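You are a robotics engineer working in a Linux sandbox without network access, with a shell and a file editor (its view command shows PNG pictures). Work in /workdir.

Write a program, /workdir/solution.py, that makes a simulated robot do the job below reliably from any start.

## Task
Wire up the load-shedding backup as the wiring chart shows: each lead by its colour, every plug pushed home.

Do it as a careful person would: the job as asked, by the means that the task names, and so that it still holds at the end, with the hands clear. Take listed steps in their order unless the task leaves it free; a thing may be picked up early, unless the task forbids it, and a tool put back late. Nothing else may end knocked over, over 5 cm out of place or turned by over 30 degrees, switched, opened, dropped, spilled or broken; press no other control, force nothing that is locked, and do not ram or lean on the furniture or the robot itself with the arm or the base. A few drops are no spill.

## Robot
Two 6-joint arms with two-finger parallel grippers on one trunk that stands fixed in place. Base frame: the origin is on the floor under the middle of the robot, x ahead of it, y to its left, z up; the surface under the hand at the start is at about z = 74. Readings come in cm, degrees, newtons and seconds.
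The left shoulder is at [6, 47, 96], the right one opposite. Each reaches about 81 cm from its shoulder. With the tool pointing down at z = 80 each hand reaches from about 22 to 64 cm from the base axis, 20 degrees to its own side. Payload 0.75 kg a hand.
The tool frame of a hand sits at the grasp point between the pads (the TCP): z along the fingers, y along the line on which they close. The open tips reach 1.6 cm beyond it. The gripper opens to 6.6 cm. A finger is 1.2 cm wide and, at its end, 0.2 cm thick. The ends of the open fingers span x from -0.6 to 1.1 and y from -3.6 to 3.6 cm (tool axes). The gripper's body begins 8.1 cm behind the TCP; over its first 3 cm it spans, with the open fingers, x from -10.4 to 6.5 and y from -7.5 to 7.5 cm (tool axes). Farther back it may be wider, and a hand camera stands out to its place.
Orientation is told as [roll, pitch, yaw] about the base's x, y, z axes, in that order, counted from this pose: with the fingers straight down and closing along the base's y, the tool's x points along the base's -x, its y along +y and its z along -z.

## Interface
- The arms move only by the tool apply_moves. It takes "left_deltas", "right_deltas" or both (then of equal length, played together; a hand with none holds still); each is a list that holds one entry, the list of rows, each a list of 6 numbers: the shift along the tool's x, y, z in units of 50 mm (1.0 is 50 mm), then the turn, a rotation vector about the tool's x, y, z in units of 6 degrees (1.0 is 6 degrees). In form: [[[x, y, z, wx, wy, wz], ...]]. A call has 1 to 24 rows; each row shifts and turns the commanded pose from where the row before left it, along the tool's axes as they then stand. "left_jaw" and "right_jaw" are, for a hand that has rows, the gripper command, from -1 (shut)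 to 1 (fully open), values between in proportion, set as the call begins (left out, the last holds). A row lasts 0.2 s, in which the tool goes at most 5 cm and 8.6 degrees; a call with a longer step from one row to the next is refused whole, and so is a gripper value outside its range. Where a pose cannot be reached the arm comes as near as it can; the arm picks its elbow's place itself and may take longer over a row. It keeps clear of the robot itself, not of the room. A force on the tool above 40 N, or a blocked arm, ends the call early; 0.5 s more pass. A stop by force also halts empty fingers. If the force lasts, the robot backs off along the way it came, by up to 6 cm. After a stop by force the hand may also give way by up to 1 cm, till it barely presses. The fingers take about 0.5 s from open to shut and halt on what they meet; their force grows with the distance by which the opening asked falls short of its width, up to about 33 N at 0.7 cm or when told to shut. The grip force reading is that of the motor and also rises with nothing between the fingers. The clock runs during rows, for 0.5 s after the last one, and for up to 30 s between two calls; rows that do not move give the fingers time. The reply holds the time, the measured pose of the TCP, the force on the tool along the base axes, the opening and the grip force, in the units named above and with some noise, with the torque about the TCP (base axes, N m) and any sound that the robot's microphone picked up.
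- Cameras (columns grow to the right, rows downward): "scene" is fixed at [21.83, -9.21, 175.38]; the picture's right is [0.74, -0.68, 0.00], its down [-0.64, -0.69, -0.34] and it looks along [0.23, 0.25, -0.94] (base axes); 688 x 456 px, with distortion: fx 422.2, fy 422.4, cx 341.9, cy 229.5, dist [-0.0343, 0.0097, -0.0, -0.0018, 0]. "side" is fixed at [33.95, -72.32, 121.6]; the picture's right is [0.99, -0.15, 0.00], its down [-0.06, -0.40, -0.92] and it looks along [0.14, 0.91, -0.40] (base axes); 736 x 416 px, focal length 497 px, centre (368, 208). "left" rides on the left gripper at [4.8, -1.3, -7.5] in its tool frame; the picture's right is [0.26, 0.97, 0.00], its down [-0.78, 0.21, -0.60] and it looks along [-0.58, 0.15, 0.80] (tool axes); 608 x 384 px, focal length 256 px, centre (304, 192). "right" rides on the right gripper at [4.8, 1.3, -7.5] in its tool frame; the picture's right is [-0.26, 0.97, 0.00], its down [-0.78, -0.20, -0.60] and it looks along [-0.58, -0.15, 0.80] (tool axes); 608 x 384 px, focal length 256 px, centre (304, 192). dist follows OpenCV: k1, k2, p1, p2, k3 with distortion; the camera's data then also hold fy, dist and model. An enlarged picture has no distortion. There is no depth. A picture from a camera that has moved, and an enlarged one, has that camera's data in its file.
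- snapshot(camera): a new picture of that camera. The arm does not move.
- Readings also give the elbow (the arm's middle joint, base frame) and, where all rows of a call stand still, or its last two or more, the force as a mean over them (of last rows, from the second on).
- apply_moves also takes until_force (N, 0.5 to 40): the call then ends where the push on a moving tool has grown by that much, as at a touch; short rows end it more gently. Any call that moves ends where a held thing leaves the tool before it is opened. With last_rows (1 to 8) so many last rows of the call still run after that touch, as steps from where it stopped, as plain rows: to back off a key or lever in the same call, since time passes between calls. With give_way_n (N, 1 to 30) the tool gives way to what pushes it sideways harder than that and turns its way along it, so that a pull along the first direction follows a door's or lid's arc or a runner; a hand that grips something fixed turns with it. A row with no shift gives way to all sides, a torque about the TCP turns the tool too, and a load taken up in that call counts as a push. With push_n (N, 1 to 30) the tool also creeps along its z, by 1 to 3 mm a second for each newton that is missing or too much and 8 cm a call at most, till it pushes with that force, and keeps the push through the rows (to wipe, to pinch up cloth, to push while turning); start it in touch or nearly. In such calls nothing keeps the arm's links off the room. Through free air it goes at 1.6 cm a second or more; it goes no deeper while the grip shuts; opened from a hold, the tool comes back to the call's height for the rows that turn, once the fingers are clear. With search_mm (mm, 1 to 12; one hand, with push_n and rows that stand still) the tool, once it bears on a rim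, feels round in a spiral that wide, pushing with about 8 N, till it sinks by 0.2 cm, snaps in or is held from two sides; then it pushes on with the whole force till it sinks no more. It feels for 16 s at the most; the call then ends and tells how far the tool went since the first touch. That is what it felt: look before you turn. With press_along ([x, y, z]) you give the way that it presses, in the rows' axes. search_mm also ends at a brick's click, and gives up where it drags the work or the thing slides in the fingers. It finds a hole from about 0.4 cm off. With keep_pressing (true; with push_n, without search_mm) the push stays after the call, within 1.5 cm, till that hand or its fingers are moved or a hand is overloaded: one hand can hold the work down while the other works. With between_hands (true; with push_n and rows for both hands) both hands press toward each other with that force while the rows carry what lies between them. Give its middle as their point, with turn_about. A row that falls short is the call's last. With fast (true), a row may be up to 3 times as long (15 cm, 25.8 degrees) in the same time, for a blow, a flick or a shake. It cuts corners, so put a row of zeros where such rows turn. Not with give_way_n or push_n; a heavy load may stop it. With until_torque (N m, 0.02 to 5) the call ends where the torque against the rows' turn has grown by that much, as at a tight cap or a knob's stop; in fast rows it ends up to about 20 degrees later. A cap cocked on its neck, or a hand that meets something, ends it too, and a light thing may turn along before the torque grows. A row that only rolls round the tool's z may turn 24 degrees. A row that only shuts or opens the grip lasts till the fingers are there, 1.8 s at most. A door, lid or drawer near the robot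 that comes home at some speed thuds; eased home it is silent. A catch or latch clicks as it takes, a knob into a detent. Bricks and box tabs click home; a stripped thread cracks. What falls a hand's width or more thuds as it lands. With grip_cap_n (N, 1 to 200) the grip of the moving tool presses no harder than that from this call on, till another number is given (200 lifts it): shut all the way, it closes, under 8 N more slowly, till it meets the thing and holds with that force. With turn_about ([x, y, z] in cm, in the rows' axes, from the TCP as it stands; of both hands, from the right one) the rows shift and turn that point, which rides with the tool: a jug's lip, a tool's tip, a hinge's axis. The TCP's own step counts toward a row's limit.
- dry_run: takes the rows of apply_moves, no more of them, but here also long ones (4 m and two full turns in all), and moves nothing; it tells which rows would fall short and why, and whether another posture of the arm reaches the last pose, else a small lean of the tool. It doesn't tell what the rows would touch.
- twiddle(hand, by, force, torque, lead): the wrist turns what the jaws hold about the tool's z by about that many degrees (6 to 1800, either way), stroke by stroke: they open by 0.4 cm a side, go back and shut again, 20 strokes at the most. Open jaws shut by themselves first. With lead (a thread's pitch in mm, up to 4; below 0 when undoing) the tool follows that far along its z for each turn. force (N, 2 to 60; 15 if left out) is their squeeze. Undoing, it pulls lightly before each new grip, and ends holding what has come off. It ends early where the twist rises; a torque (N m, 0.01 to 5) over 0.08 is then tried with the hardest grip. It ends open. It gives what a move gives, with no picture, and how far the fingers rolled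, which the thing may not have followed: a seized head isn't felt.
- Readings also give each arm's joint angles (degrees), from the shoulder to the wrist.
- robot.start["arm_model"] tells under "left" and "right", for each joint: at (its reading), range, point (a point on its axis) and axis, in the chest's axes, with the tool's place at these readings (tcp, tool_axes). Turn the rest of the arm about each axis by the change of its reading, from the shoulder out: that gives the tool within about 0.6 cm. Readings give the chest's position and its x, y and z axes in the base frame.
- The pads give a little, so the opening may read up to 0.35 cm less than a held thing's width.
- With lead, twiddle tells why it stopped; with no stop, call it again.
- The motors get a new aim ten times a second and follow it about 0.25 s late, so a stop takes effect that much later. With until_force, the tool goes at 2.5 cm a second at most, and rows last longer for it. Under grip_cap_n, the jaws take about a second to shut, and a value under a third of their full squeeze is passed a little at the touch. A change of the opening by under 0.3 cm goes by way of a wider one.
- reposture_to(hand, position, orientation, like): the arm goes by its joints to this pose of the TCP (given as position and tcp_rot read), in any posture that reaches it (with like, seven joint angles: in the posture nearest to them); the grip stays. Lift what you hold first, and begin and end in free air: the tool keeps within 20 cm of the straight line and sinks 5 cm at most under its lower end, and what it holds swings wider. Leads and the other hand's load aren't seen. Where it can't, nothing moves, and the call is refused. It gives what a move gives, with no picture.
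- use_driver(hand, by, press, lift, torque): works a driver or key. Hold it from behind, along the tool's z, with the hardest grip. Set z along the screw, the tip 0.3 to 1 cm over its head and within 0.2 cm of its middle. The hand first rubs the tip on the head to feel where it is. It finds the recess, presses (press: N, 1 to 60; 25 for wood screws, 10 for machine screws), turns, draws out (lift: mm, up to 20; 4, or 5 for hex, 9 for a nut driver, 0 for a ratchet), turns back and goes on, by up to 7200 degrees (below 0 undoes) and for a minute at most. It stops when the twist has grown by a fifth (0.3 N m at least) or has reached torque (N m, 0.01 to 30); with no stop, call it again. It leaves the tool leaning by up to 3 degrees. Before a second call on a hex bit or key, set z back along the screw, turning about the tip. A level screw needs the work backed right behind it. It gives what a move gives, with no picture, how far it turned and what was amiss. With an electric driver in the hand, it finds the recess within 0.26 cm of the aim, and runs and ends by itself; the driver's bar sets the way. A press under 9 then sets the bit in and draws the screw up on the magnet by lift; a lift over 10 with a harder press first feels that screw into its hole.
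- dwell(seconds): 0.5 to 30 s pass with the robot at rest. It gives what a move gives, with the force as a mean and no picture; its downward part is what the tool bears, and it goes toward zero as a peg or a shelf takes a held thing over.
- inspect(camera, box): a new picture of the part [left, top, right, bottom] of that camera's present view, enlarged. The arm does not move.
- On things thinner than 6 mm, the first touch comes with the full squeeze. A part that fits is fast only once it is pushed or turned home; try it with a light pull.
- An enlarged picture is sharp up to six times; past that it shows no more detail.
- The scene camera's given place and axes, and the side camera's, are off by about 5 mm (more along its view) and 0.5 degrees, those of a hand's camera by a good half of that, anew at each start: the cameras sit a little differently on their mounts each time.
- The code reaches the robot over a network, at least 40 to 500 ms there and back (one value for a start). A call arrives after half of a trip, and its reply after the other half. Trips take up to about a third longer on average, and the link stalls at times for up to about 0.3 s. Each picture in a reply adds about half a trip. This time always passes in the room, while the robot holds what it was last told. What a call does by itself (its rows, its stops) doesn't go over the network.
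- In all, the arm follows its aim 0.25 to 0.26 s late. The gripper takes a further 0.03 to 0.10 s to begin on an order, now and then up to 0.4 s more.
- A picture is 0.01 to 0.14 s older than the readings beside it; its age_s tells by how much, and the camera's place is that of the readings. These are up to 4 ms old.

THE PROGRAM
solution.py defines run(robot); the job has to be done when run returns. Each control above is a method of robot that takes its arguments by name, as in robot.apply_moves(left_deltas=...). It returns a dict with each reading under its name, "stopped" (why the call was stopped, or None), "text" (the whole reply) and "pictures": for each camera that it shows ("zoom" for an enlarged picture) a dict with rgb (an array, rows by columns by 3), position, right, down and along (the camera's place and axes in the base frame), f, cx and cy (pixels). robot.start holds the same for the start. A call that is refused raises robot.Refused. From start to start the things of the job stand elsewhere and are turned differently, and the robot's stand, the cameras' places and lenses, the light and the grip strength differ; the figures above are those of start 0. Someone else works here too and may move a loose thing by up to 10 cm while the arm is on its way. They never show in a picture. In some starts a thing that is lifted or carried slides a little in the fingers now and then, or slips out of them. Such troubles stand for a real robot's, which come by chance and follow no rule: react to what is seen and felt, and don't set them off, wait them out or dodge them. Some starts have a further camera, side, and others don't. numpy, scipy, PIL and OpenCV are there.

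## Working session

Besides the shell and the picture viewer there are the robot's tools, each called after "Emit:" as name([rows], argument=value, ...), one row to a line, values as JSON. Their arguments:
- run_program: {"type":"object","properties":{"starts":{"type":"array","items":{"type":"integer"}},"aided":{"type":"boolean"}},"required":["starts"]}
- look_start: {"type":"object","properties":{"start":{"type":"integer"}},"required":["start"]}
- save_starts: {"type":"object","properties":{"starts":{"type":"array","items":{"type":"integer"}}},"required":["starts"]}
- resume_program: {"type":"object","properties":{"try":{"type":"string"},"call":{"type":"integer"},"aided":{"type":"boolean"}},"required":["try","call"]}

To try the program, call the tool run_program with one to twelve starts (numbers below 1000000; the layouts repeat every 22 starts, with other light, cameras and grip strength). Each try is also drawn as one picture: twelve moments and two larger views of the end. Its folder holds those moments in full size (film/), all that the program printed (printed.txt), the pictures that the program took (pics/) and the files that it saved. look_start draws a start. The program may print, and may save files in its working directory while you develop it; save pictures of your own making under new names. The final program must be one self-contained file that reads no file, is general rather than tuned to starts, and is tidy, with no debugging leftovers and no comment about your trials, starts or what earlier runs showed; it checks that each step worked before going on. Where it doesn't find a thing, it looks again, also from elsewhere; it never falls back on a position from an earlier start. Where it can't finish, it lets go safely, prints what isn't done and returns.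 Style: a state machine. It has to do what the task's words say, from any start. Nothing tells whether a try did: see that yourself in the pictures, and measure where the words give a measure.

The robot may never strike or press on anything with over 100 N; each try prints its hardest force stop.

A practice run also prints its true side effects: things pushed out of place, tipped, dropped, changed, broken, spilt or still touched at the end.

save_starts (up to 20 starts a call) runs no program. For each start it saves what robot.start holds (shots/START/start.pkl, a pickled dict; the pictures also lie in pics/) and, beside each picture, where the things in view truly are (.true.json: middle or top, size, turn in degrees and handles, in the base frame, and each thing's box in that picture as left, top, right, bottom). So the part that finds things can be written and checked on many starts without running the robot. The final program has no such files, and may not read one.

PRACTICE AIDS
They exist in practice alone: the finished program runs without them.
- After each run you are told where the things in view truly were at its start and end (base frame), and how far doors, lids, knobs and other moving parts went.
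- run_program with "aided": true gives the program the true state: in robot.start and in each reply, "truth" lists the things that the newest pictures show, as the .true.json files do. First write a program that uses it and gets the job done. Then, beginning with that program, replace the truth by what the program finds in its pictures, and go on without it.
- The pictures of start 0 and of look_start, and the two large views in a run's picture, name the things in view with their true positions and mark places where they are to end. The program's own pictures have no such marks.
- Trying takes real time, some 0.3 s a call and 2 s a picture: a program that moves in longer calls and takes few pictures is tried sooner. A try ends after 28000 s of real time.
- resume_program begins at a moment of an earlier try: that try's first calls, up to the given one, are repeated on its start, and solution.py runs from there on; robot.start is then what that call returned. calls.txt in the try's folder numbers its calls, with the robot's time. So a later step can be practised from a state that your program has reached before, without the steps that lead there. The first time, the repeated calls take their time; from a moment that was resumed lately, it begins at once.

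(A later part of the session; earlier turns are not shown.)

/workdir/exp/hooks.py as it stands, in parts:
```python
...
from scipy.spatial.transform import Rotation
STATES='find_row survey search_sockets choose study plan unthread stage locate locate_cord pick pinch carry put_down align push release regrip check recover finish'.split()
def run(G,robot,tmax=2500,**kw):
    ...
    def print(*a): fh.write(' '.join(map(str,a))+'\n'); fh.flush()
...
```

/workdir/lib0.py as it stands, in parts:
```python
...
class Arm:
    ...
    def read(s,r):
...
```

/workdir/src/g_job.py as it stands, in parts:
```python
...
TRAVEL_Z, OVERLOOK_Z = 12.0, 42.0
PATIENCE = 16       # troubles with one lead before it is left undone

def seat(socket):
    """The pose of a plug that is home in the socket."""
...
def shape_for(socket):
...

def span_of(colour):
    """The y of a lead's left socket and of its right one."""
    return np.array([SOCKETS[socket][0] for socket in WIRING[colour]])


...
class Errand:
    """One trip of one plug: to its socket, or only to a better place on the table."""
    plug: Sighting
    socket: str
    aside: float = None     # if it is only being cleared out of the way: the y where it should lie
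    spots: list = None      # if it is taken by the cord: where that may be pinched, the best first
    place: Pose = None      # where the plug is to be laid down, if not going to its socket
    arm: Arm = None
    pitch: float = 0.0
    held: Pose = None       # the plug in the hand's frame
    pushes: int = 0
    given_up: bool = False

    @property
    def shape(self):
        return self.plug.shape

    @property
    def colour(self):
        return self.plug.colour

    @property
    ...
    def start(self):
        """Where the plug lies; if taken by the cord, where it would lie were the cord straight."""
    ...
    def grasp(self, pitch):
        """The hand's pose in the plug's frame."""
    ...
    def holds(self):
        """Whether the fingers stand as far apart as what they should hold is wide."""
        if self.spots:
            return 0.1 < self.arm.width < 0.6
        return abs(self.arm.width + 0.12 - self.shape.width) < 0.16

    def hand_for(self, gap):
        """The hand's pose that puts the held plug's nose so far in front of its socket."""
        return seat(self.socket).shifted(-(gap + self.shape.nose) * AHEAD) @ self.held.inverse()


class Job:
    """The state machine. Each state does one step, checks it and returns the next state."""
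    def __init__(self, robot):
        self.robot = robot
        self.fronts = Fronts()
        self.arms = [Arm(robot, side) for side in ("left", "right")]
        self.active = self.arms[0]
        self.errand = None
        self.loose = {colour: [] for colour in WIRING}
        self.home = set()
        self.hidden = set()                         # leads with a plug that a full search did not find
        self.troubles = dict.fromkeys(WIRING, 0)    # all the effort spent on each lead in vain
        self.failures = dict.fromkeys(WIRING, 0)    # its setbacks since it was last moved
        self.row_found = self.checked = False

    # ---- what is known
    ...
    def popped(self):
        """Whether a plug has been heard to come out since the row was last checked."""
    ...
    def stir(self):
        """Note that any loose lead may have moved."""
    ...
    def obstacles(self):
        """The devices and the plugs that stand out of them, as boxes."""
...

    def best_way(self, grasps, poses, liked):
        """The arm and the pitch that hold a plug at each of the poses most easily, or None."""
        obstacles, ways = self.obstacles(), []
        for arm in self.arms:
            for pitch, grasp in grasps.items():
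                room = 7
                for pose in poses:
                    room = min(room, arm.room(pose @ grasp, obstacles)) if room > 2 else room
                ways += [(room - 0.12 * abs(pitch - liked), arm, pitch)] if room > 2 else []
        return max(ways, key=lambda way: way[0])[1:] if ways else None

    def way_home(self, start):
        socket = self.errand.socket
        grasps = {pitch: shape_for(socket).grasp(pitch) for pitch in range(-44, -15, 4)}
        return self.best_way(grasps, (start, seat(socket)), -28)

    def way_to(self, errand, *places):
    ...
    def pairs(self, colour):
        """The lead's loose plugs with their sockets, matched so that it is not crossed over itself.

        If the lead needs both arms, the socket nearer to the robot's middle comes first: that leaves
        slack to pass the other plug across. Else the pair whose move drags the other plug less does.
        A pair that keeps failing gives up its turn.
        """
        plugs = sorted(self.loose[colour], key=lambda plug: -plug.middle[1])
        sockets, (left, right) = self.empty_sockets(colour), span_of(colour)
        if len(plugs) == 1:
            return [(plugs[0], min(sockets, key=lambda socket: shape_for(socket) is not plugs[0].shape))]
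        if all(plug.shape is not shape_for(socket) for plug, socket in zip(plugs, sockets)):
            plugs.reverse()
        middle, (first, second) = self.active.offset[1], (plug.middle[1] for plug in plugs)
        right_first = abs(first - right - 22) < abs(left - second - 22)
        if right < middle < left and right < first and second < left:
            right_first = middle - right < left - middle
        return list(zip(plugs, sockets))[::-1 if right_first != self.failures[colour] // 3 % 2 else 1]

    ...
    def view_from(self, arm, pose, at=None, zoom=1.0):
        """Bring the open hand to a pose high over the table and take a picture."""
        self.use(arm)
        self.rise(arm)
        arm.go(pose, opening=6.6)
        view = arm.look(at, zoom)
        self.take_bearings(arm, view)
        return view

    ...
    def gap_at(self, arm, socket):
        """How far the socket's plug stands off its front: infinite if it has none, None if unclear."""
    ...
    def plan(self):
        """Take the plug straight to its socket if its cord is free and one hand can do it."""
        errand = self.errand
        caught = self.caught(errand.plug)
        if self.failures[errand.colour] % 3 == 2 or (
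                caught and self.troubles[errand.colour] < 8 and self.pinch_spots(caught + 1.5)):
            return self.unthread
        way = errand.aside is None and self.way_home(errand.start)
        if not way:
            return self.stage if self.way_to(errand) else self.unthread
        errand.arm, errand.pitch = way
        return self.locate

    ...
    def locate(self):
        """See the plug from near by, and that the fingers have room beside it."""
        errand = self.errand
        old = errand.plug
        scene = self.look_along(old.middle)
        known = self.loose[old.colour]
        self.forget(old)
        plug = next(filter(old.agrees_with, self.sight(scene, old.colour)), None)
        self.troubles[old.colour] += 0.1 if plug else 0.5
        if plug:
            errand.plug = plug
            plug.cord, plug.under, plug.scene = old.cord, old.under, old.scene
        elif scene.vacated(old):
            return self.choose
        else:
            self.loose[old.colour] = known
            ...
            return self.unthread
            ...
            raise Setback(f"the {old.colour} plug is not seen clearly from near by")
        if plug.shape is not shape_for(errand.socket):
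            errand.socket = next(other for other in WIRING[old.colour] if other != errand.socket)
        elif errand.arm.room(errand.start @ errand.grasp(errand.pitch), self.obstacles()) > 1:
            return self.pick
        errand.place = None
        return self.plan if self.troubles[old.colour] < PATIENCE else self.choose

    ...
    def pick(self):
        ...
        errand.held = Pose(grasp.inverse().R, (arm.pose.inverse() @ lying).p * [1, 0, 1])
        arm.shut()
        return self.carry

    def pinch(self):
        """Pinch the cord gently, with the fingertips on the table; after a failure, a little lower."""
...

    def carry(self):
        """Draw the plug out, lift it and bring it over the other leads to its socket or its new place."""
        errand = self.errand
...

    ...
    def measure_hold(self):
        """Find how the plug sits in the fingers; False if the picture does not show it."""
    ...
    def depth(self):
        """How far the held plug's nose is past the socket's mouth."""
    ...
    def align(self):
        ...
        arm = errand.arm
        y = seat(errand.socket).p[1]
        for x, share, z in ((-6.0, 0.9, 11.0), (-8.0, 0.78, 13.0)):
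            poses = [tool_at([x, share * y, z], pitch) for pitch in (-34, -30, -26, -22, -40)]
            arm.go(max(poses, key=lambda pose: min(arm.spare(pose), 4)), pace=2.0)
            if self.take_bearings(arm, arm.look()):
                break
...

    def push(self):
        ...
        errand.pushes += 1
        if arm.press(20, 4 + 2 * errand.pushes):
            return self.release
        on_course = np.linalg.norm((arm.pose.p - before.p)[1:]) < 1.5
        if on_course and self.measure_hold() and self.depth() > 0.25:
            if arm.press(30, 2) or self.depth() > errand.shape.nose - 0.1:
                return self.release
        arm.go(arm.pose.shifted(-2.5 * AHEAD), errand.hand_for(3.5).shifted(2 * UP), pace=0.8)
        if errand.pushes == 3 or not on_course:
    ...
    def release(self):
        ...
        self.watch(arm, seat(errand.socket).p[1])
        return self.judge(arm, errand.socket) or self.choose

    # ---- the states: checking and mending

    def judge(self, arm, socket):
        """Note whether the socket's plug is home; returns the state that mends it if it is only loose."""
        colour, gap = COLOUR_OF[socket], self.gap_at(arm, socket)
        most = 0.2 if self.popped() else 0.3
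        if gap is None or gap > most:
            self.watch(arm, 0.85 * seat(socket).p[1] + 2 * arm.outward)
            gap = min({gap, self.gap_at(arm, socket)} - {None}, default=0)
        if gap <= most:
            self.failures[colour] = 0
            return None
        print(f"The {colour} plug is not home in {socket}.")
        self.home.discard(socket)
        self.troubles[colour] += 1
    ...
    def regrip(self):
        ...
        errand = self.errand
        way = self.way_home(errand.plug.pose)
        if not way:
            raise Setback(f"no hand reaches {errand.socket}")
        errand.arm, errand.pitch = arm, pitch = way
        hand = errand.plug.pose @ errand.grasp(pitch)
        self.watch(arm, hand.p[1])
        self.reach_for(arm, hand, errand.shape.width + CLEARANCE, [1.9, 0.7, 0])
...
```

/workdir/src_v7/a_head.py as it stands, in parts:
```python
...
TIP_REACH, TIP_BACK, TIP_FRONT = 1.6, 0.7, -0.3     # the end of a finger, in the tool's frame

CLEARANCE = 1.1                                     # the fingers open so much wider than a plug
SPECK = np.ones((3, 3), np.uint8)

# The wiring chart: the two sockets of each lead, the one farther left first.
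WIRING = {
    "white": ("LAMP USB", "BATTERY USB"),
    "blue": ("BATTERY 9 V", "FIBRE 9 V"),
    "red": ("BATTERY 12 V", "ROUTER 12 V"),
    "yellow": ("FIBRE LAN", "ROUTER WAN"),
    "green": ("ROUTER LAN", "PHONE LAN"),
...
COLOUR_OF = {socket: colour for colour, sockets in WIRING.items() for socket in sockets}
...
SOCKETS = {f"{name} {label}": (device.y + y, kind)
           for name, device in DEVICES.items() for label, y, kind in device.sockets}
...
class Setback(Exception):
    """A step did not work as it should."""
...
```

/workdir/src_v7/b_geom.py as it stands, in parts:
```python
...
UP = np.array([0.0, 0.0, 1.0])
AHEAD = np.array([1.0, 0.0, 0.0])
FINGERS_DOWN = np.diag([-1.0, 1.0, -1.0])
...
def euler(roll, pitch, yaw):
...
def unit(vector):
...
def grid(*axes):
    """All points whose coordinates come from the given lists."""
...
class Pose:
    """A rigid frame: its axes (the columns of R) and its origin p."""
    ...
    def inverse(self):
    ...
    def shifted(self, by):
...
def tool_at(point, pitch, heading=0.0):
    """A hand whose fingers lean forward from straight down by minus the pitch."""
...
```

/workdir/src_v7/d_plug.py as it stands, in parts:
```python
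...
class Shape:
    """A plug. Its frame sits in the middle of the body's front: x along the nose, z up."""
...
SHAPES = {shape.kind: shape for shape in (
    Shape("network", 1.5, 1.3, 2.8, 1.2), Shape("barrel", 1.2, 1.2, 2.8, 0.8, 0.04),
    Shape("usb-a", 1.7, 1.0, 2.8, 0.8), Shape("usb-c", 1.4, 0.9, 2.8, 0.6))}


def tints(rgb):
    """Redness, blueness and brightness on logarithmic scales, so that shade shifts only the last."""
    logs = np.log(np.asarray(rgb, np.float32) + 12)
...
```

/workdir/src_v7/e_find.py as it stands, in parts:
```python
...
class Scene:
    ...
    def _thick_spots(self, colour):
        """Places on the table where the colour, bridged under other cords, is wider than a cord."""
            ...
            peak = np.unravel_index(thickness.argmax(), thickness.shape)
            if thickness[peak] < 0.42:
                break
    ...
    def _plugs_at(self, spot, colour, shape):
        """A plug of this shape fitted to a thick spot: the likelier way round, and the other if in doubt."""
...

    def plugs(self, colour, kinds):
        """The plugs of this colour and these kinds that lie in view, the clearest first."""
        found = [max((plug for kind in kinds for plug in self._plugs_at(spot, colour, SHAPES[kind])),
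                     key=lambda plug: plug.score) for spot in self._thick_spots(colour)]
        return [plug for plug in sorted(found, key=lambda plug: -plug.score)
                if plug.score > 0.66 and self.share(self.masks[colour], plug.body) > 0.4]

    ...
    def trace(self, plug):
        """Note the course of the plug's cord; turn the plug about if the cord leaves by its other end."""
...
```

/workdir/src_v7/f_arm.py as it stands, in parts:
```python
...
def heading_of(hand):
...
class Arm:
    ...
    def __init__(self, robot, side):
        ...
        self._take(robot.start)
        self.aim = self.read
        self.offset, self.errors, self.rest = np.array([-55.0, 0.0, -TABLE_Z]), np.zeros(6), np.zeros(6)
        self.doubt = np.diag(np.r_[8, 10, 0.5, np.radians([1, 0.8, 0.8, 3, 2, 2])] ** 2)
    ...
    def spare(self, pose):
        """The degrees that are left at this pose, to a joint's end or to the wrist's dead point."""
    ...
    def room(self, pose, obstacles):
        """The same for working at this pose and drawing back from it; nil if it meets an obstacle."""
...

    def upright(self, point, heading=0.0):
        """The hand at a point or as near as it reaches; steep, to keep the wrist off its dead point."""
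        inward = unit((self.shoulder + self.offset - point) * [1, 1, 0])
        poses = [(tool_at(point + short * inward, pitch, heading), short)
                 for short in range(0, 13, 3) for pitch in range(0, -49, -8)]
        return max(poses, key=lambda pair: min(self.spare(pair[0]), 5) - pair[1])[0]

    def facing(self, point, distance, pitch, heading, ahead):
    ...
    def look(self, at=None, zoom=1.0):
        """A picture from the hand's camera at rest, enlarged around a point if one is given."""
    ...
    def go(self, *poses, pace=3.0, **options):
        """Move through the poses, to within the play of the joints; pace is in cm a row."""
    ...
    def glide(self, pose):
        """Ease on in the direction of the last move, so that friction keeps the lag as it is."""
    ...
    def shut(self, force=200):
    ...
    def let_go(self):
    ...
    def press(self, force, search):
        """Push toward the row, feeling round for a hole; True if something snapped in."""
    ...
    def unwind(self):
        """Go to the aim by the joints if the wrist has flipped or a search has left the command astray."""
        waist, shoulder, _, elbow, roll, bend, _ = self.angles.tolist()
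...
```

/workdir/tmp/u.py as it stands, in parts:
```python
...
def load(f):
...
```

```bash
cd /workdir && python3 tmp/mont.py tmp/m.jpg 3 0.75 runs/030_start110/dbg/{104,123,141,228,248,255,260,289,292}.jpg; cat tmp/t_plan3.py; cat tmp/S.py
```

```text
# whole-job planner test with a crude cord model
from S import *
import json
rows=pickle.load(open('/workdir/tmp/rows.pkl','rb'))
class R: pass
class Sc:
    def clearance(s,p): return np.full(p.shape[:-1],5.)
def drag(j,e,end):
    for o in j.loose[e.colour]:
        if o is e.plug: continue
        d=o.middle-end.p; d[2]=0; n=np.linalg.norm(d)
        if n>20:
            m=end.p+d*(20+.25*(n-20))/n if n<40 else end.p+d*25/n
            m[0]=min(m[0],-9)
            o.pose=o.shape.lying(m,np.sign(d[1])*min(75,(n-12)*3.5))
for s in map(int,sys.argv[1:]) if sys.argv[1:] else range(22):
    r=R(); r.start=pickle.load(open(f'/workdir/shots/{s}/start.pkl','rb')); j=Job(r); fx,fy=rows[s]
    for a in j.arms: a.offset=np.array([-fx,-fy,-74.])
    T={}
    for f in glob.glob(f'/workdir/shots/{s}/pics/*.true.json'):
        for t in json.load(open(f))['things']:
            if 'plug' in t['name']: T[(t['name'].split()[0],round(t['centre'][1]))]=t
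    for (c,_),t in T.items():
        sh=SHAPES[KIND[tuple(sorted(t['size'])[1::-1])]]
        j.loose[c].append(Sighting(c,sh,sh.lying(np.array(t['centre'])+j.active.offset,t['yaw']+90),scene=Sc()))
    j.overlook=lambda y:Sc(); o=[]; t=time.time(); ns=0
    for k in range(40):
        st=j.choose(); e=j.errand
        if st.__name__!='plan': break
        st=st()
        if st.__name__=='locate':
            o.append(e.colour[0].upper()+e.arm.side[0]); j.forget(e.plug); j.home.add(e.socket); drag(j,e,seat(e.socket).shifted([-4,0,0])); continue
        if st.__name__!='stage': o.append('!!%s %s %s'%(st.__name__,e.colour,e.plug.middle)+' h%.0f'%e.plug.pose.heading); break
        st(); ns+=1; sp=j.sprung(e.place); w=1+bool(j.way_home(sp)) if j.way_home(e.place) else 0
        o.append(e.colour[0]+('' if e.aside is not None and w==2 and e.place.heading==0 else '(%.0f,%.0f,%.0f>%.0f,%.0f,%.0f)%s'%(*e.plug.middle[:2],e.plug.pose.heading,*e.place(e.shape.middle)[:2],e.place.heading,e.arm.side[0]))+'?'*(2-w))
        e.plug.pose=e.shape.lying(e.place(e.shape.middle)-[.8,0,0],e.place.heading+.8*wrap(sp.heading-e.place.heading)); drag(j,e,e.plug.pose); j.troubles[e.colour]+=.7
    print(s,'fy%.0f'%fy,' '.join(o),'| %d %.0fs'%(ns,time.time()-t),flush=True)
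import sys,time,glob,pickle
sys.path.insert(0,'/workdir/tmp')
from u import mont,load,least_squares
exec(compile(''.join(open(f).read() for f in sorted(glob.glob('/workdir/src/[a-z]_*.py'))),'all','exec'))
np.set_printoptions(suppress=True,linewidth=200,precision=2,floatmode='fixed',sign=' ')
KIND={(1.2,1.2):'barrel',(1.7,1.0):'usb-a',(1.5,1.3):'network',(1.4,0.9):'usb-c'}
def draw(view,shape,pose,txt='',im=None,col=(255,0,255)):
    im=np.ascontiguousarray(view.rgb[...,::-1]) if im is None else im
    O=Outline(view,shape,0)
    for part in (shape.body,shape.boot):
        cv2.polylines(im,[(O._hull(part,pose)[1]*16).round().astype(np.int32)],True,col,1,cv2.LINE_AA,4)
    w,h={'network':(1.17,.8),'usb-a':(1.2,.45),'usb-c':(.84,.26),'barrel':(.55,.55)}[shape.kind]
    q=view.project(pose(np.array([[shape.nose,a*w/2,b*h/2] for a,b in((-1,-1),(-1,1),(1,1),(1,-1))])))
    cv2.polylines(im,[(q*16).round().astype(np.int32)],True,(255,255,0),1,cv2.LINE_AA,4)
    cv2.putText(im,txt,(3,14),0,0.5,(255,0,255),1)
    return im
def logview(e,corrected=True):
    v=View.__new__(View); v.rgb=cv2.imdecode(e['rgb'],1); v.f=e['f']; v.centre=e['c']
    v.pose=v.read=Pose(e['R2'],e['p2']) if corrected and 'R2' in e else Pose(e['R'],e['p']); return v
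def maskim(sc):
    im=np.zeros_like(sc.view.rgb); im[sc.dark]=50
    for c,v in dict(white=(255,255,255),blue=(255,80,0),red=(0,0,255),yellow=(0,255,255),green=(0,200,0)).items(): im[sc.masks[c]>0]=v
    return im
def getlog(d): return pickle.load(open(glob.glob(f'/workdir/runs/{d}/log.pkl')[0],'rb'))
```

View /workdir/tmp/m.jpg

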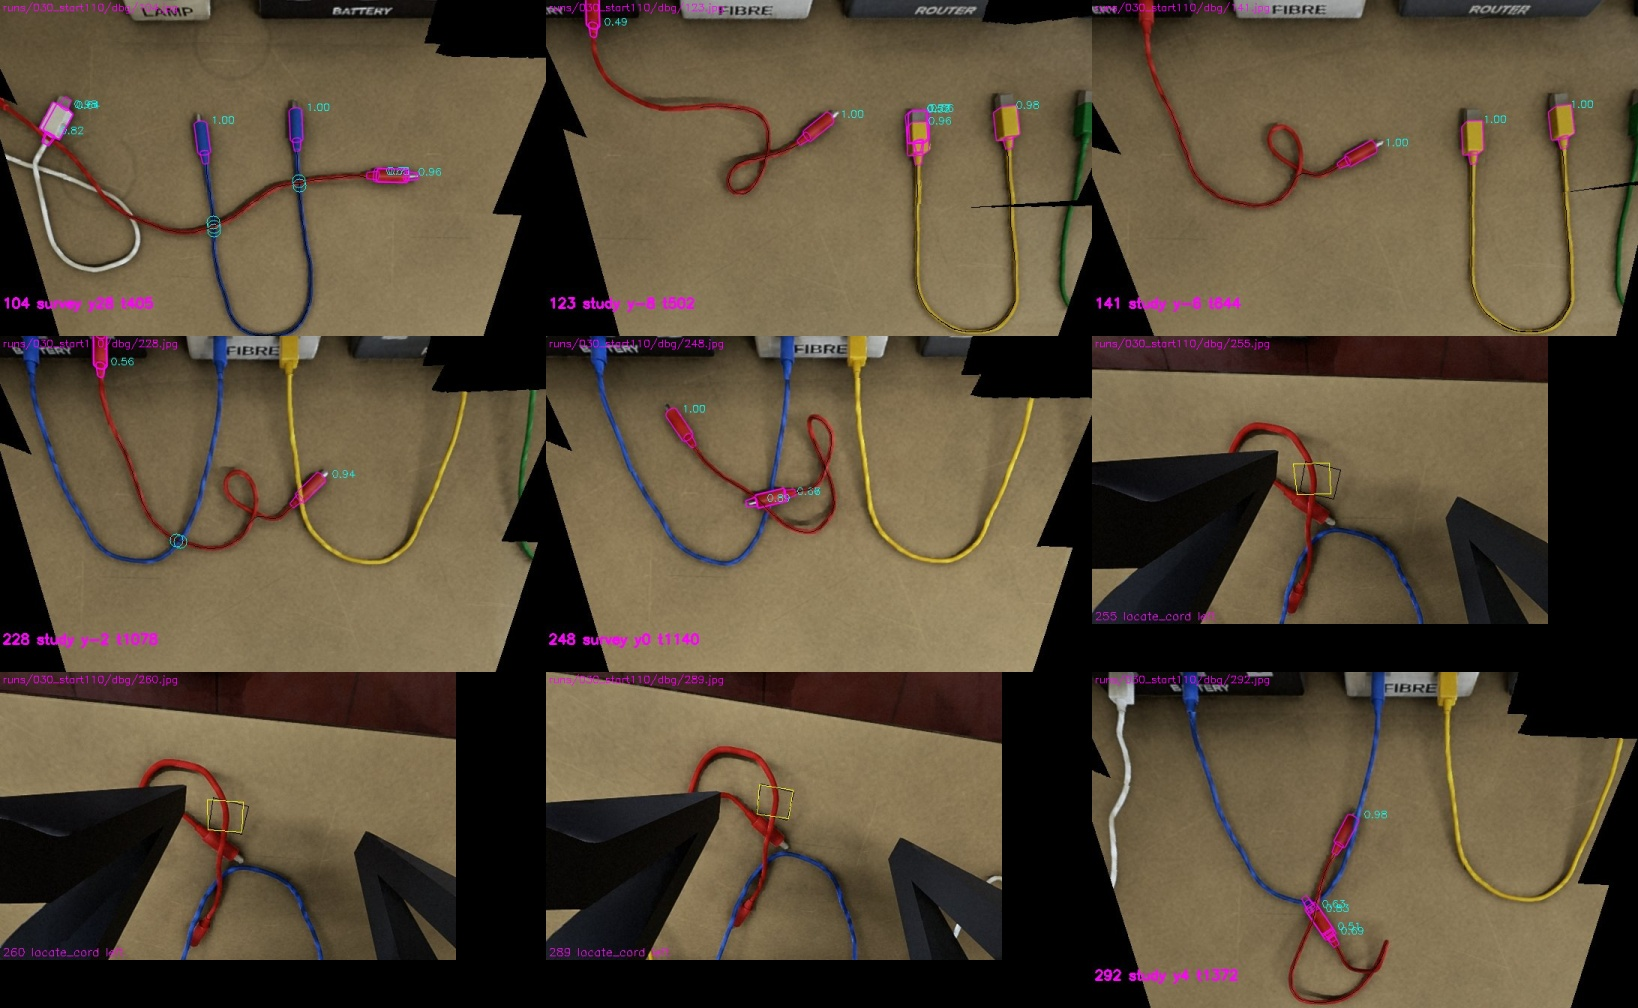

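```bash
cd /workdir && cat > tmp/t_stat.py <<'E'
from S import *
import collections,os
W=collections.defaultdict(list); G=collections.defaultdict(list); P=[]
for d in sorted(glob.glob('/workdir/runs/02[6-9]_start*')+glob.glob('/workdir/runs/03*_start*')):
    if not os.path.exists(d+'/log.pkl'): continue
    per=collections.defaultdict(list)
    for e in pickle.load(open(d+'/log.pkl','rb')):
        if e['state']=='align' and e.get('socket'): per[SOCKETS[e['socket']][1]].append(e['w'])
    for k,v in per.items(): W[k]+= [np.median(v)]; W[k+'_all']+=v
    L=open(d+'/trace.txt').read().split('\n')
    for a,b in zip(L,L[1:]):
        m=re.match(r'   gap (.*) (-?\d\.\d+) n',b)
        if m:
            G[m[1]].append(float(m[2]))
            n=re.match(r'   press \((\d+), \d+\) from \[(.*?)\] went \[(.*?)\] SNAP (\d+)s q45 \[(.*?)\]',a)
            if n: P.append((d[-12:],m[1],float(m[2]),np.array(n[3].split(),float),int(n[4]),n[5]))
for k,v in sorted(W.items()): print(k,len(v),np.percentile(v,[0,5,50,95,100]))
for k,v in G.items(): print('%-13s'%k,len(v),'%.3f %.3f'%(np.median(v),np.std(v)),np.sort(v)[-4:])
print(len(P))
for p in P:
    if np.abs(p[3][1:]).max()>.35 or p[2]>.11: print(*p)
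E
python3 tmp/t_stat.py
```

```text
barrel 28 [ 1.04  1.04  1.06  1.08  1.08]
barrel_all 444 [ 1.02  1.04  1.06  1.08  1.10]
network 28 [ 1.36  1.36  1.38  1.41  1.41]
network_all 456 [ 1.36  1.36  1.39  1.41  1.42]
usb-a 28 [ 1.56  1.57  1.59  1.60  1.61]
usb-a_all 116 [ 1.56  1.57  1.59  1.60  1.63]
usb-c 27 [ 1.27  1.27  1.29  1.30  1.30]
usb-c_all 116 [ 1.27  1.27  1.29  1.30  1.30]
BATTERY 12 V  57 -0.010 0.062 [ 0.07  0.07  0.08  0.11]
FIBRE LAN     57 0.000 0.044 [ 0.06  0.07  0.08  0.09]
ROUTER WAN    57 0.080 0.034 [ 0.11  0.11  0.12  0.12]
FIBRE 9 V     55 -0.110 0.075 [ 0.01  0.06  0.07  0.16]
BATTERY 9 V   55 -0.050 0.045 [ 0.04  0.05  0.05  0.09]
ROUTER LAN    57 -0.020 0.029 [ 0.02  0.03  0.04  0.05]
PHONE LAN     57 -0.020 0.023 [ 0.02  0.03  0.03  0.04]
BATTERY USB   55 0.110 0.052 [ 0.17  0.17  0.19  0.20]
LAMP USB      50 0.020 0.047 [ 0.11  0.14  0.14  0.18]
ROUTER 12 V   52 -0.060 0.065 [ 0.06  0.11  0.13  0.14]
274
s/026_start0 BATTERY USB 0.14 [ 0.90 -0.09  0.12] 3 -15.8  31.2
/028_start24 BATTERY USB 0.14 [ 1.04 -0.08  0.02] 4 -13.8  42.7
/028_start28 ROUTER WAN 0.12 [ 1.34  0.15  0.03] 8 -27.   36.7
/028_start44 ROUTER 12 V -0.08 [ 1.22  0.01  0.42] 8 -40.   51.5
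/028_start44 BATTERY USB 0.12 [ 1.11  0.04  0.02] 4 -11.1  37.8
029_start120 BATTERY USB 0.14 [ 1.01  0.05 -0.07] 4 -10.5  48.3
029_start122 BATTERY USB 0.13 [ 0.98  0.07 -0.03] 4 -3.7 41.9
030_start126 FIBRE 9 V 0.16 [ 1.81 -0.32  1.03] 5 -17.6  67.6
030_start126 LAMP USB 0.14 [ 1.22 -0.10  0.79] 18 -14.6  26.5
```

```bash
cd /workdir && cat > tmp/t_roll.py <<'E'
from S import *
rows=pickle.load(open('/workdir/tmp/rows.pkl','rb'))
class R: pass
print({k:tuple(round(x) for x in v) for k,v in (rows.items() if isinstance(rows,dict) else enumerate(rows))})
for s in (0,16):
    r=R(); r.start=pickle.load(open(f'/workdir/shots/{s}/start.pkl','rb')); j=Job(r); fx,fy=rows[s]
    if s==0: print(r.start['arm_model']['left']['range'], j.arms[0].upper_arm,j.arms[0].forearm,j.arms[0].hand)
    for a in j.arms: a.offset=np.array([-fx,-fy,-74.])
    ob=j.obstacles()
    for so in ('BATTERY 12 V','FIBRE 9 V','ROUTER 12 V'):
        for a in j.arms:
            print(s,so,a.side,'base y %.0f'%(SOCKETS[so][0]+fy))
            for roll in (0,12,24,36):
                g=[a.room(seat(so)@Pose(euler(-roll*a.outward,0,0),[0,0,0])@shape_for(so).grasp(p),ob) for p in range(-44,-15,4)]
                if max(g)>-20: print('   ',roll,np.round(g).astype(int))
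E
python3 tmp/t_roll.py
```

```text
{0: (60, 9), 1: (54, -10), 2: (54, 0), 3: (55, 10), 4: (54, -2), 5: (54, -10), 6: (54, 3), 7: (53, 4), 8: (54, -11), 9: (54, -2), 10: (54, -7), 11: (54, 4), 12: (55, 0), 13: (54, -5), 14: (48, 0), 15: (54, -6), 16: (54, -1), 17: (54, -11), 18: (49, 9), 19: (54, -1), 20: (54, 9), 21: (48, 9)}
[[-175.0, 175.0], [-104.0, 70.0], [0.0, 0.0], [2.0, 178.0], [-175.0, 175.0], [-105.0, 126.0], [-175.0, 175.0]] 30.58681415250696 29.99780992005917 19.971504700447582
0 BATTERY 12 V left base y 22
    0 [ 16  16  18  21  25  27  25  23]
    12 [-7  3  4  8 13 19 25 26]
    24 [-68 -74 -27   0   7  13  20  27]
    36 [-66 -51 -30  -8  11  18  23  26]
0 BATTERY 12 V right base y 22
0 FIBRE 9 V left base y 12
    0 [ 20  20  19  18  17  15  12   9]
    12 [ 14  15  16  19  21  20  18  16]
    24 [-8  1  1  4  9 15 21 19]
    36 [-68 -77 -51  -3   6  11  17  20]
0 FIBRE 9 V right base y 12
0 ROUTER 12 V left base y -4
    12 [ -7 -90 -90 -90 -90 -90 -90 -90]
    24 [  4   3   2   0  -3 -90 -90 -90]
    36 [ 7  6  5  7  5  3  0 -5]
0 ROUTER 12 V right base y -4
    0 [  7   6   4   0 -90 -90 -90 -90]
    12 [ 12  12  11  10   8   6   2 -90]
    24 [ 12  11  12  14  14  12  10   7]
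    36 [-20 -13  -4  -1   5  11  13  11]
16 BATTERY 12 V left base y 13
    0 [ 26  26  26  26  25  24  22  21]
    12 [ 15  13  13  15  18  22  27  25]
    24 [-21 -11  -1  -1   3   9  15  21]
    36 [-65 -77 -74 -44  -7   8  13  18]
16 BATTERY 12 V right base y 13
    36 [-11 -11 -90 -90 -90 -90 -90 -90]
16 FIBRE 9 V left base y 2
    0 [ 12  12  11  10   8   5   0 -90]
    12 [ 17  17  17  16  15  14  12  10]
    24 [ 14  12  11  12  14  18  17  16]
    36 [-20 -19 -13  -5  -1   5  11  17]
16 FIBRE 9 V right base y 2
    0 [  1  -1  -4 -90 -90 -90 -90 -90]
    12 [  9   9   8   7   6   3  -2 -90]
    24 [ 14  14  14  13  13  11  10   7]
    36 [  0   5   3   1   3   8  14  12]
16 ROUTER 12 V left base y -13
16 ROUTER 12 V right base y -13
    0 [ 26  26  27  26  25  24  23  21]
    12 [ 15  13  12  14  17  22  27  26]
    24 [-23 -13  -1  -1   3   9  15  21]
    36 [-66 -78 -72 -43  -8   8  13  19]
```

```bash
cd /workdir && cat > tmp/t_press.py <<'E'
import re,glob,numpy as np
P=[]
for f in sorted(glob.glob('runs/02[3-9]_start*/trace.txt')+glob.glob('runs/03*_start*/trace.txt')):
    so=None
    for a in open(f):
        m=re.match(r'== \w+ -> (.*?) at',a)
        if m: so=m[1]
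        m=re.match(r' pick (\w+) (-?\d+)',a)
        if m: side,pitch=m[1],int(m[2])
        n=re.match(r'   press \((\d+), (\d+)\) from \[(.*?)\] went \[(.*?)\] (SNAP|no) (\d+)s q45 \[(.*?)\]',a)
        if n and n[1]=='20': P.append((f[5:-10],so,side,pitch,np.array(n[3].split(),float),np.array(n[4].split(),float),n[5],int(n[6]),np.array(n[7].split(),float)))
print(len(P))
for lo,hi in ((0,25),(25,35),(35,45),(45,52),(52,57),(57,62),(62,90)):
    s=[p for p in P if lo<=p[8][1]<hi]
    print(lo,hi,len(s),'fail',sum(p[6]=='no' for p in s),'astray',sum(p[6]!='no' and np.abs(p[5][1:]).max()>.35 for p in s))
np.set_printoptions(precision=2,suppress=True)
for p in P:
    if p[6]=='no' or p[8][1]>60: print(*p)
E
python3 tmp/t_press.py
```

```text
405
0 25 71 fail 0 astray 1
25 35 94 fail 4 astray 1
35 45 100 fail 3 astray 0
45 52 59 fail 0 astray 2
52 57 37 fail 0 astray 0
57 62 27 fail 1 astray 0
62 90 17 fail 3 astray 1
023_start1 BATTERY 12 V left -28 [-0.2  -0.11 -0.05] [ 1.08  0.06 -0.06] SNAP 4 [-25.   63.7]
023_start12 FIBRE 9 V left -20 [-0.12  0.01  0.02] [ 1.66 -0.34  2.4 ] no 10 [-9.8 72.7]
023_start2 FIBRE 9 V left -28 [-0.2  -0.01 -0.05] [ 1.51  0.03 -0.16] SNAP 5 [-24.4  70.6]
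023_start4 FIBRE 9 V left -24 [-0.08  0.02 -0.05] [ 1.04 -0.09 -0.17] SNAP 4 [-18.1  72.5]
023_start6 FIBRE 9 V left -20 [-0.13 -0.06  0.  ] [ 1.05 -0.06 -0.02] SNAP 4 [-15.7  68. ]
023_start6 LAMP USB left -24 [-0.28  0.05 -0.04] [ 0.41 -0.45  0.34] no 18 [-10.4  31.1]
023_start6 FIBRE LAN right -36 [-0.32 -0.06 -0.15] [1.68 0.16 0.08] SNAP 4 [-29.2  61.3]
025_start0 ROUTER WAN right -28 [-0.19  0.15 -0.02] [ 0.25 -0.01 -0.41] no 17 [-31.6  43. ]
025_start4 ROUTER LAN right -28 [-0.21  0.13  0.01] [ 0.27  0.81 -0.02] no 18 [-38.3  28.8]
025_start4 ROUTER LAN right -28 [-0.24  0.12 -0.02] [ 0.26  0.97 -0.06] no 18 [-37.2  28.3]
025_start4 FIBRE 9 V left -28 [-0.   -0.03 -0.08] [ 0.87 -0.04 -0.13] SNAP 3 [-23.2  61.6]
025_start6 FIBRE 9 V left -20 [-0.17 -0.04  0.14] [ 1.06 -0.06 -0.13] SNAP 4 [-14.5  69.6]
026_start2 FIBRE LAN right -28 [-0.18 -0.12  0.04] [ 1.49  0.15 -0.09] SNAP 6 [-21.   61.8]
026_start2 FIBRE 9 V left -28 [-0.19 -0.04  0.05] [ 1.02  0.03 -0.05] SNAP 3 [-28.   61.9]
026_start6 FIBRE LAN right -40 [-0.16  0.11  0.11] [ 1.49 -0.03 -0.12] SNAP 3 [-29.2  60.3]
026_start6 FIBRE 9 V left -20 [-0.13 -0.08 -0.07] [ 0.98 -0.01  0.05] SNAP 4 [-15.4  66.3]
026_start6 ROUTER LAN right -16 [-0.06  0.13  0.08] [0.06 0.23 0.  ] no 17 [-9.8 44.6]
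027_start26 FIBRE 9 V left -28 [-0.16 -0.04  0.03] [ 0.99 -0.05 -0.09] SNAP 3 [-22.7  64.2]
027_start30 BATTERY 12 V left -28 [-0.15 -0.01 -0.03] [0.95 0.01 0.05] SNAP 3 [-20.5  61.6]
027_start42 ROUTER 12 V right -28 [-0.18 -0.02 -0.02] [ 1.22  0.13 -0.22] SNAP 8 [-20.1  68.8]
028_start24 FIBRE 9 V left -32 [-0.17 -0.05  0.1 ] [ 1.23  0.07 -0.22] SNAP 4 [-29.2  61.3]
028_start28 FIBRE 9 V left -20 [-0.18 -0.04  0.05] [ 1.19 -0.07 -0.24] SNAP 4 [-14.7  70.2]
028_start29 FIBRE 9 V left -16 [-0.24 -0.01 -0.1 ] [ 1.38 -0.05 -0.09] SNAP 4 [-13.5  61.6]
028_start31 FIBRE 9 V left -24 [-0.08 -0.    0.14] [ 0.82 -0.09 -0.78] no 10 [-14.6  72.5]
028_start31 FIBRE 9 V left -28 [-0.15 -0.03 -0.11] [ 0.87 -0.04 -0.79] no 4 [-20.3  65.9]
028_start31 FIBRE 9 V left -28 [-0.26 -0.02 -0.02] [ 1.19 -0.07 -0.07] SNAP 3 [-20.1  65.8]
029_start111 BATTERY 12 V left -28 [-0.18  0.01  0.01] [ 1.15 -0.11 -0.01] SNAP 4 [-23.6  66.9]
029_start122 FIBRE 9 V left -28 [-0.15 -0.01  0.07] [ 1.02 -0.   -0.04] SNAP 3 [-19.2  60.2]
029_start124 FIBRE 9 V left -16 [-0.13  0.05  0.05] [ 1.14 -0.1  -0.12] SNAP 4 [-10.5  70.1]
030_start125 BATTERY 12 V left -20 [-0.21  0.    0.06] [ 1.2  -0.03 -0.14] SNAP 4 [-12.6  61.5]
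030_start125 LAMP USB left -28 [-0.07 -0.03 -0.02] [ 0.28 -0.46  0.14] no 18 [-6.2 44. ]
030_start126 FIBRE LAN right -24 [-0.18  0.02  0.1 ] [ 1.49  0.07 -0.15] SNAP 5 [-18.3  61.5]
030_start126 ROUTER WAN right -28 [-0.12  0.2   0.14] [ 0.08  0.2  -0.1 ] no 17 [-27.1  33.9]
030_start126 FIBRE 9 V left -28 [-0.18  0.04  0.05] [ 1.81 -0.32  1.03] SNAP 5 [-17.6  67.6]
030_start127 BATTERY 12 V left -28 [-0.1  -0.11 -0.2 ] [ 0.71  0.1  -0.18] no 4 [-20.2  58.3]
030_start129 FIBRE 9 V left -28 [-0.2  -0.14  0.07] [ 1.05  0.07 -0.1 ] SNAP 3 [-24.3  60.5]
030_start131 ROUTER 12 V left -32 [-0.12  0.02  0.05] [ 0.99 -0.04  0.03] SNAP 3 [-27.6  68.2]
```

```bash
cd /workdir && cp -r src src_v8 && python3 - <<'E'
def edit(p,pairs):
    s=open(p).read()
    for a,b in pairs:
        assert s.count(a)==1,(p,s.count(a),a)
        s=s.replace(a,b)
    open(p,'w').write(s)

edit('src/d_plug.py',[('''    Shape("usb-a", 1.7, 1.0, 2.8, 0.8), Shape("usb-c", 1.4, 0.9, 2.8, 0.6))}
''','''    Shape("usb-a", 1.7, 1.0, 2.8, 0.8), Shape("usb-c", 1.4, 0.9, 2.8, 0.6))}
# A twist in its cord can stand a flat plug on its narrow side.
ON_EDGE = {kind: Shape(kind, shape.height, shape.width, shape.length, shape.nose)
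           for kind, shape in SHAPES.items() if kind != "barrel"}
''')])

edit('src/e_find.py',[
('''            if thickness[peak] < 0.42:''','''            if thickness[peak] < 0.37:'''),
('''    def plugs(self, colour, kinds):
        """The plugs of this colour and these kinds that lie in view, the clearest first."""
        found = [max((plug for kind in kinds for plug in self._plugs_at(spot, colour, SHAPES[kind])),
                     key=lambda plug: plug.score) for spot in self._thick_spots(colour)]
        return [plug for plug in sorted(found, key=lambda plug: -plug.score)
''','''    def _likeliest_plug(self, spot, colour, kinds):
        """The plug that best fits a thick spot: lying flat, unless one on its edge fits clearly better."""
        flat = max((plug for kind in kinds for plug in self._plugs_at(spot, colour, SHAPES[kind])),
                   key=lambda plug: plug.score)
        shapes = [ON_EDGE[kind] for kind in kinds if kind in ON_EDGE and flat.score < 0.85]
        standing = [plug for shape in shapes for plug in self._plugs_at(spot, colour, shape)
                    if plug.score > max(flat.score + 0.1, 0.8)]
        return max([flat, *standing], key=lambda plug: plug.score)

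    def plugs(self, colour, kinds):
        """The plugs of this colour and these kinds that lie in view, the clearest first."""
        found = [self._likeliest_plug(spot, colour, kinds) for spot in self._thick_spots(colour)]
        return [plug for plug in sorted(found, key=lambda plug: -plug.score)
''')])

edit('src/f_arm.py',[
('''    def upright(self, point, heading=0.0):
        """The hand at a point or as near as it reaches; steep, to keep the wrist off its dead point."""
        inward = unit((self.shoulder + self.offset - point) * [1, 1, 0])
        poses = [(tool_at(point + short * inward, pitch, heading), short)
                 for short in range(0, 13, 3) for pitch in range(0, -49, -8)]
        return max(poses, key=lambda pair: min(self.spare(pair[0]), 5) - pair[1])[0]
''','''    def within_reach(self, *poses):
        """The first of these poses that is reached with ease, drawn toward the shoulder if none is."""
        inward = unit((self.shoulder + self.offset - poses[0].p) * [1, 1, 0])
        trials = [(pose.shifted(short * inward), short) for short in range(0, 13, 3) for pose in poses]
        return max(trials, key=lambda trial: min(self.spare(trial[0]), 5) - trial[1])[0]

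    def upright(self, point, heading=0.0):
        """The hand at a point or as near as it reaches; steep, to keep the wrist off its dead point."""
        return self.within_reach(*(tool_at(point, pitch, heading) for pitch in range(0, -49, -8)))
'''),
('''            self.aim = self.read
        raise Setback(f"the {self.side} arm fell short of its goal")''','''            self.aim, self.adrift = self.read, True
        raise Setback(f"the {self.side} arm fell short of its goal")'''),
('''        """Go to the aim by the joints if the wrist has flipped or a search has left the command astray."""''',
 '''        """Go to the aim by the joints if the wrist has flipped or the command has gone astray."""'''),
])

edit('src/g_job.py',[
('PATIENCE = 16 ','PATIENCE = 22 '),
('''    held: Pose = None       # the plug in the hand's frame
    pushes: int = 0
''','''    held: Pose = None       # the plug in the hand's frame
    goal: Pose = None       # the plug when it is home
    pushes: int = 0
    strayed: bool = False   # whether the hand slid off its line in the last push
'''),
('''        return abs(self.arm.width + 0.12 - self.shape.width) < 0.16
''','''        return self.spans(self.shape)

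    def spans(self, shape):
        return abs(self.arm.width + PAD_GIVE - shape.width) < 0.14
'''),
('''        return seat(self.socket).shifted(-(gap + self.shape.nose) * AHEAD) @ self.held.inverse()''',
 '''        return self.goal.shifted(-(gap + self.shape.nose) * AHEAD) @ self.held.inverse()'''),
('''        self.hidden = set()                         # leads''','''        self.regripped = set()                      # sockets whose plug has had a second push
        self.hidden = set()                         # leads'''),
('''        self.row_found = self.checked = False
''','''        self.lean = 50                              # how the next plug on its edge is to be rolled over
        self.row_found = self.checked = False
'''),
('''    def best_way(self, grasps, poses, liked):
        """The arm and the pitch that hold a plug at each of the poses most easily, or None."""
        obstacles, ways = self.obstacles(), []
        for arm in self.arms:
            for pitch, grasp in grasps.items():
                room = 7
                for pose in poses:
                    room = min(room, arm.room(pose @ grasp, obstacles)) if room > 2 else room
                ways += [(room - 0.12 * abs(pitch - liked), arm, pitch)] if room > 2 else []
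        return max(ways, key=lambda way: way[0])[1:] if ways else None

    def way_home(self, start):
        socket = self.errand.socket
        grasps = {pitch: shape_for(socket).grasp(pitch) for pitch in range(-44, -15, 4)}
        return self.best_way(grasps, (start, seat(socket)), -28)
''','''    def easiest_seat(self, arm, grasp):
        """How easily, and in what pose, the hand gets the plug home; a round one rolls to spare the arm."""
        errand, obstacles = self.errand, self.obstacles()
        cost, seats = 0.2 if self.troubles[errand.colour] < 2 else 0.05, []
        for roll in range(0, 33, 8) if errand.shape.kind == "barrel" else [0]:
            pose = Pose(euler(-roll * arm.outward, 0, 0), seat(errand.socket).p)
            seats.append((min(arm.room(pose @ grasp, obstacles), 18) - cost * roll, pose))
        return max(seats, key=lambda pair: pair[0])

    def best_way(self, grasps, poses, liked, then_home=False):
        """The arm and the pitch that hold a plug at each of the poses most easily, or None."""
        obstacles, ways = self.obstacles(), []
        for arm in self.arms:
            for pitch, grasp in grasps.items():
                room = 18
                for pose in poses:
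                    room = min(room, arm.room(pose @ grasp, obstacles)) if room > 2 else room
                if then_home and room > 2:
                    room = min(room, self.easiest_seat(arm, grasp)[0])
                if room > 2:
                    ways.append((min(room, 7) + 0.04 * room - 0.12 * abs(pitch - liked), arm, pitch))
        return max(ways, key=lambda way: way[0])[1:] if ways else None

    def way_home(self, *poses):
        grasps = {pitch: shape_for(self.errand.socket).grasp(pitch) for pitch in range(-44, -15, 4)}
        return self.best_way(grasps, poses, -28, then_home=True)
'''),
('''        if len(plugs) == 1:
            return [(plugs[0], min(sockets, key=lambda socket: shape_for(socket) is not plugs[0].shape))]
        if all(plug.shape is not shape_for(socket) for plug, socket in zip(plugs, sockets)):
''','''        if len(plugs) == 1:
            return [(plugs[0], max(sockets, key=lambda socket: fits(plugs[0], socket)))]
        if not any(map(fits, plugs, sockets)):
'''),
('''        if right < middle < left and right < first and second < left:
            right_first = middle - right < left - middle
''','''        if right < middle < left:
            right_first = second >= left or (right < first and middle - right < left - middle)
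'''),
('''def span_of(colour):''','''def fits(plug, socket):
    return plug.shape.kind == SOCKETS[socket][1]


def span_of(colour):'''),
('''        arm.go(pose, opening=6.6)
        view = arm.look(at, zoom)''','''        arm.go(arm.within_reach(pose), opening=6.6)
        view = arm.look(at, zoom)'''),
('''        way = errand.aside is None and self.way_home(errand.start)
        if not way:''','''        if errand.shape in ON_EDGE.values():
            way = self.way_to(errand)
        else:
            way = errand.aside is None and self.way_home(errand.start)
        if not way:'''),
('''        if plug.shape is not shape_for(errand.socket):
            errand.socket = next(other for other in WIRING[old.colour] if other != errand.socket)
        elif errand.arm.room(errand.start @ errand.grasp(errand.pitch), self.obstacles()) > 1:
            return self.pick
''','''        hand = errand.start @ errand.grasp(errand.pitch)
        if not fits(plug, errand.socket):
            errand.socket = next(other for other in WIRING[old.colour] if other != errand.socket)
        elif plug.shape is old.shape and errand.arm.room(hand, self.obstacles()) > 1:
            return self.pick
'''),
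('''        arm.shut()
        return self.carry

    def pinch(self):''','''        arm.shut()
        return self.topple if shape.kind in ON_EDGE and errand.spans(ON_EDGE[shape.kind]) else self.carry

    def pinch(self):'''),
('''    def carry(self):
''','''    def topple(self):
        """Roll a plug that stands on its edge past its tipping point, each time the other way; let go."""
        errand = self.errand
        arm, here = errand.arm, errand.arm.pose
        tips = grid([TIP_FRONT, TIP_BACK], np.array([-1, 1]) * (arm.width / 2 + 0.5), TIP_REACH)
        lowest, hands = np.vstack([tips, errand.held(ON_EDGE[errand.shape.kind].body)]), []
        self.lean = -self.lean
        for lean in (self.lean, -self.lean):
            hand = Pose(euler(lean, 0, heading_of(here)) @ FINGERS_DOWN, here.p)
            hands.append(hand.shifted((0.1 - hand(lowest)[:, 2].min()) * UP))
        hand = next((hand for hand in hands if arm.room(hand, self.obstacles()) > 2), None)
        if hand is None:
            raise Setback(f"there is no room to lay the {errand.colour} plug flat")
        arm.go(here.shifted(2.5 * UP), hand.shifted(3.5 * UP), hand.shifted(2 * UP), pace=1.0)
        arm.glide(hand.shifted(1 * UP))
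        arm.glide(hand)
        arm.let_go()
        errand.held = None
        self.stir()
        self.troubles[errand.colour] += 0.5
        return self.study

    def carry(self):
'''),
('''        y = seat(errand.socket).p[1]
        for x, share, z in ((-6.0, 0.9, 11.0), (-8.0, 0.78, 13.0)):
            poses = [tool_at([x, share * y, z], pitch) for pitch in (-34, -30, -26, -22, -40)]
            arm.go(max(poses, key=lambda pose: min(arm.spare(pose), 4)), pace=2.0)
''','''        errand.goal = self.easiest_seat(arm, errand.held.inverse())[1]
        for x, share, z in ((-6.0, 0.9, 11.0), (-8.0, 0.78, 13.0)):
            poses = [tool_at([x, share * errand.goal.p[1], z], pitch) for pitch in (-34, -30, -26, -22, -40)]
            arm.go(arm.within_reach(*poses), pace=2.0)
'''),
('''        if arm.press(20, 4 + 2 * errand.pushes):
            return self.release
        on_course = np.linalg.norm((arm.pose.p - before.p)[1:]) < 1.5
        if on_course and self.measure_hold() and self.depth() > 0.25:
            if arm.press(30, 2) or self.depth() > errand.shape.nose - 0.1:
                return self.release
''','''        snapped = arm.press(20, 4 + 2 * errand.pushes)
        aside = np.linalg.norm((arm.pose.p - before.p)[1:])
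        errand.strayed, on_course, deep = aside > 0.5, aside < 1.5, errand.shape.nose - 0.1
        if snapped:
            return self.release
        if on_course and self.measure_hold() and self.depth() > 0.25:
            if (errand.socket in self.regripped and self.depth() > deep) or (
                    arm.press(30, 2) or self.depth() > deep):
                return self.release
'''),
('''        return self.judge(arm, errand.socket) or self.choose
''','''        return self.judge(arm, errand.socket, errand.strayed) or self.choose
'''),
('''    def judge(self, arm, socket):
        """Note whether the socket's plug is home; returns the state that mends it if it is only loose."""
        colour, gap = COLOUR_OF[socket], self.gap_at(arm, socket)
        most = 0.2 if self.popped() else 0.3
''','''    def judge(self, arm, socket, doubted=False):
        """Note whether the socket's plug is home; returns the state that mends it if it is only loose."""
        colour, gap = COLOUR_OF[socket], self.gap_at(arm, socket)
        most = 0.3 if socket in self.regripped and not self.popped() else 0.2
'''),
('''        if gap <= most:
            self.failures[colour] = 0
            return None
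        print(f"The {colour} plug is not home in {socket}.")
''','''        if gap <= most and (socket in self.regripped or not doubted):
            self.failures[colour] = 0
            return None
        print(f"The {colour} plug is not surely home in {socket}.")
'''),
('''        way = self.way_home(errand.plug.pose)
        if not way:
            raise Setback(f"no hand reaches {errand.socket}")
        errand.arm, errand.pitch = arm, pitch = way
        hand = errand.plug.pose @ errand.grasp(pitch)
''','''        self.regripped.add(errand.socket)
        way = self.way_home()
        if not way:
            raise Setback(f"no hand reaches {errand.socket}")
        errand.arm, errand.pitch = arm, pitch = way
        errand.goal = self.easiest_seat(arm, errand.grasp(pitch))[1]
        hand = Pose(errand.goal.R, errand.plug.pose.p) @ errand.grasp(pitch)
'''),
])
edit('src/a_head.py',[('''CLEARANCE = 1.1                                     # the fingers open so much wider than a plug
''','''CLEARANCE = 1.1                                     # the fingers open so much wider than a plug
PAD_GIVE = 0.12                                     # and shut so much narrower than it
''')])
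edit('exp/hooks.py',[("pick pinch carry","pick pinch topple carry")])
E
./build.sh && python3 tmp/unused.py; cat tmp/t_det.py; sed -i 's/^def drag/import builtins\ndef drag/' tmp/t_plan3.py
```

```text
1931 solution.py
never read: ['_', 'run']
long []
[]
import sys,glob,pickle,time
src=sys.argv[1]
exec(open('/workdir/tmp/S.py').read().replace('/workdir/src/','/workdir/%s/'%src))
out={}; t=time.time()
for run in ("027_start42","027_start22"):
    for e in getlog(run):
        if e['state'] not in('top','locate') or (e['state']=='locate' and abs(e['f']-256*1.4)>30): continue
        sc=Scene(logview(e))
        for c in WIRING:
            so=[s for s in WIRING[c] if s not in e['home']]
            if so: out[run,e['n'],c]=[(p.score,p.shape.kind,p.middle,p.pose.heading) for p in sc.plugs(c,sorted({SOCKETS[s][1] for s in so}))]
pickle.dump(out,open(f'/workdir/tmp/det_{src}.pkl','wb')); print(src,time.time()-t)
```

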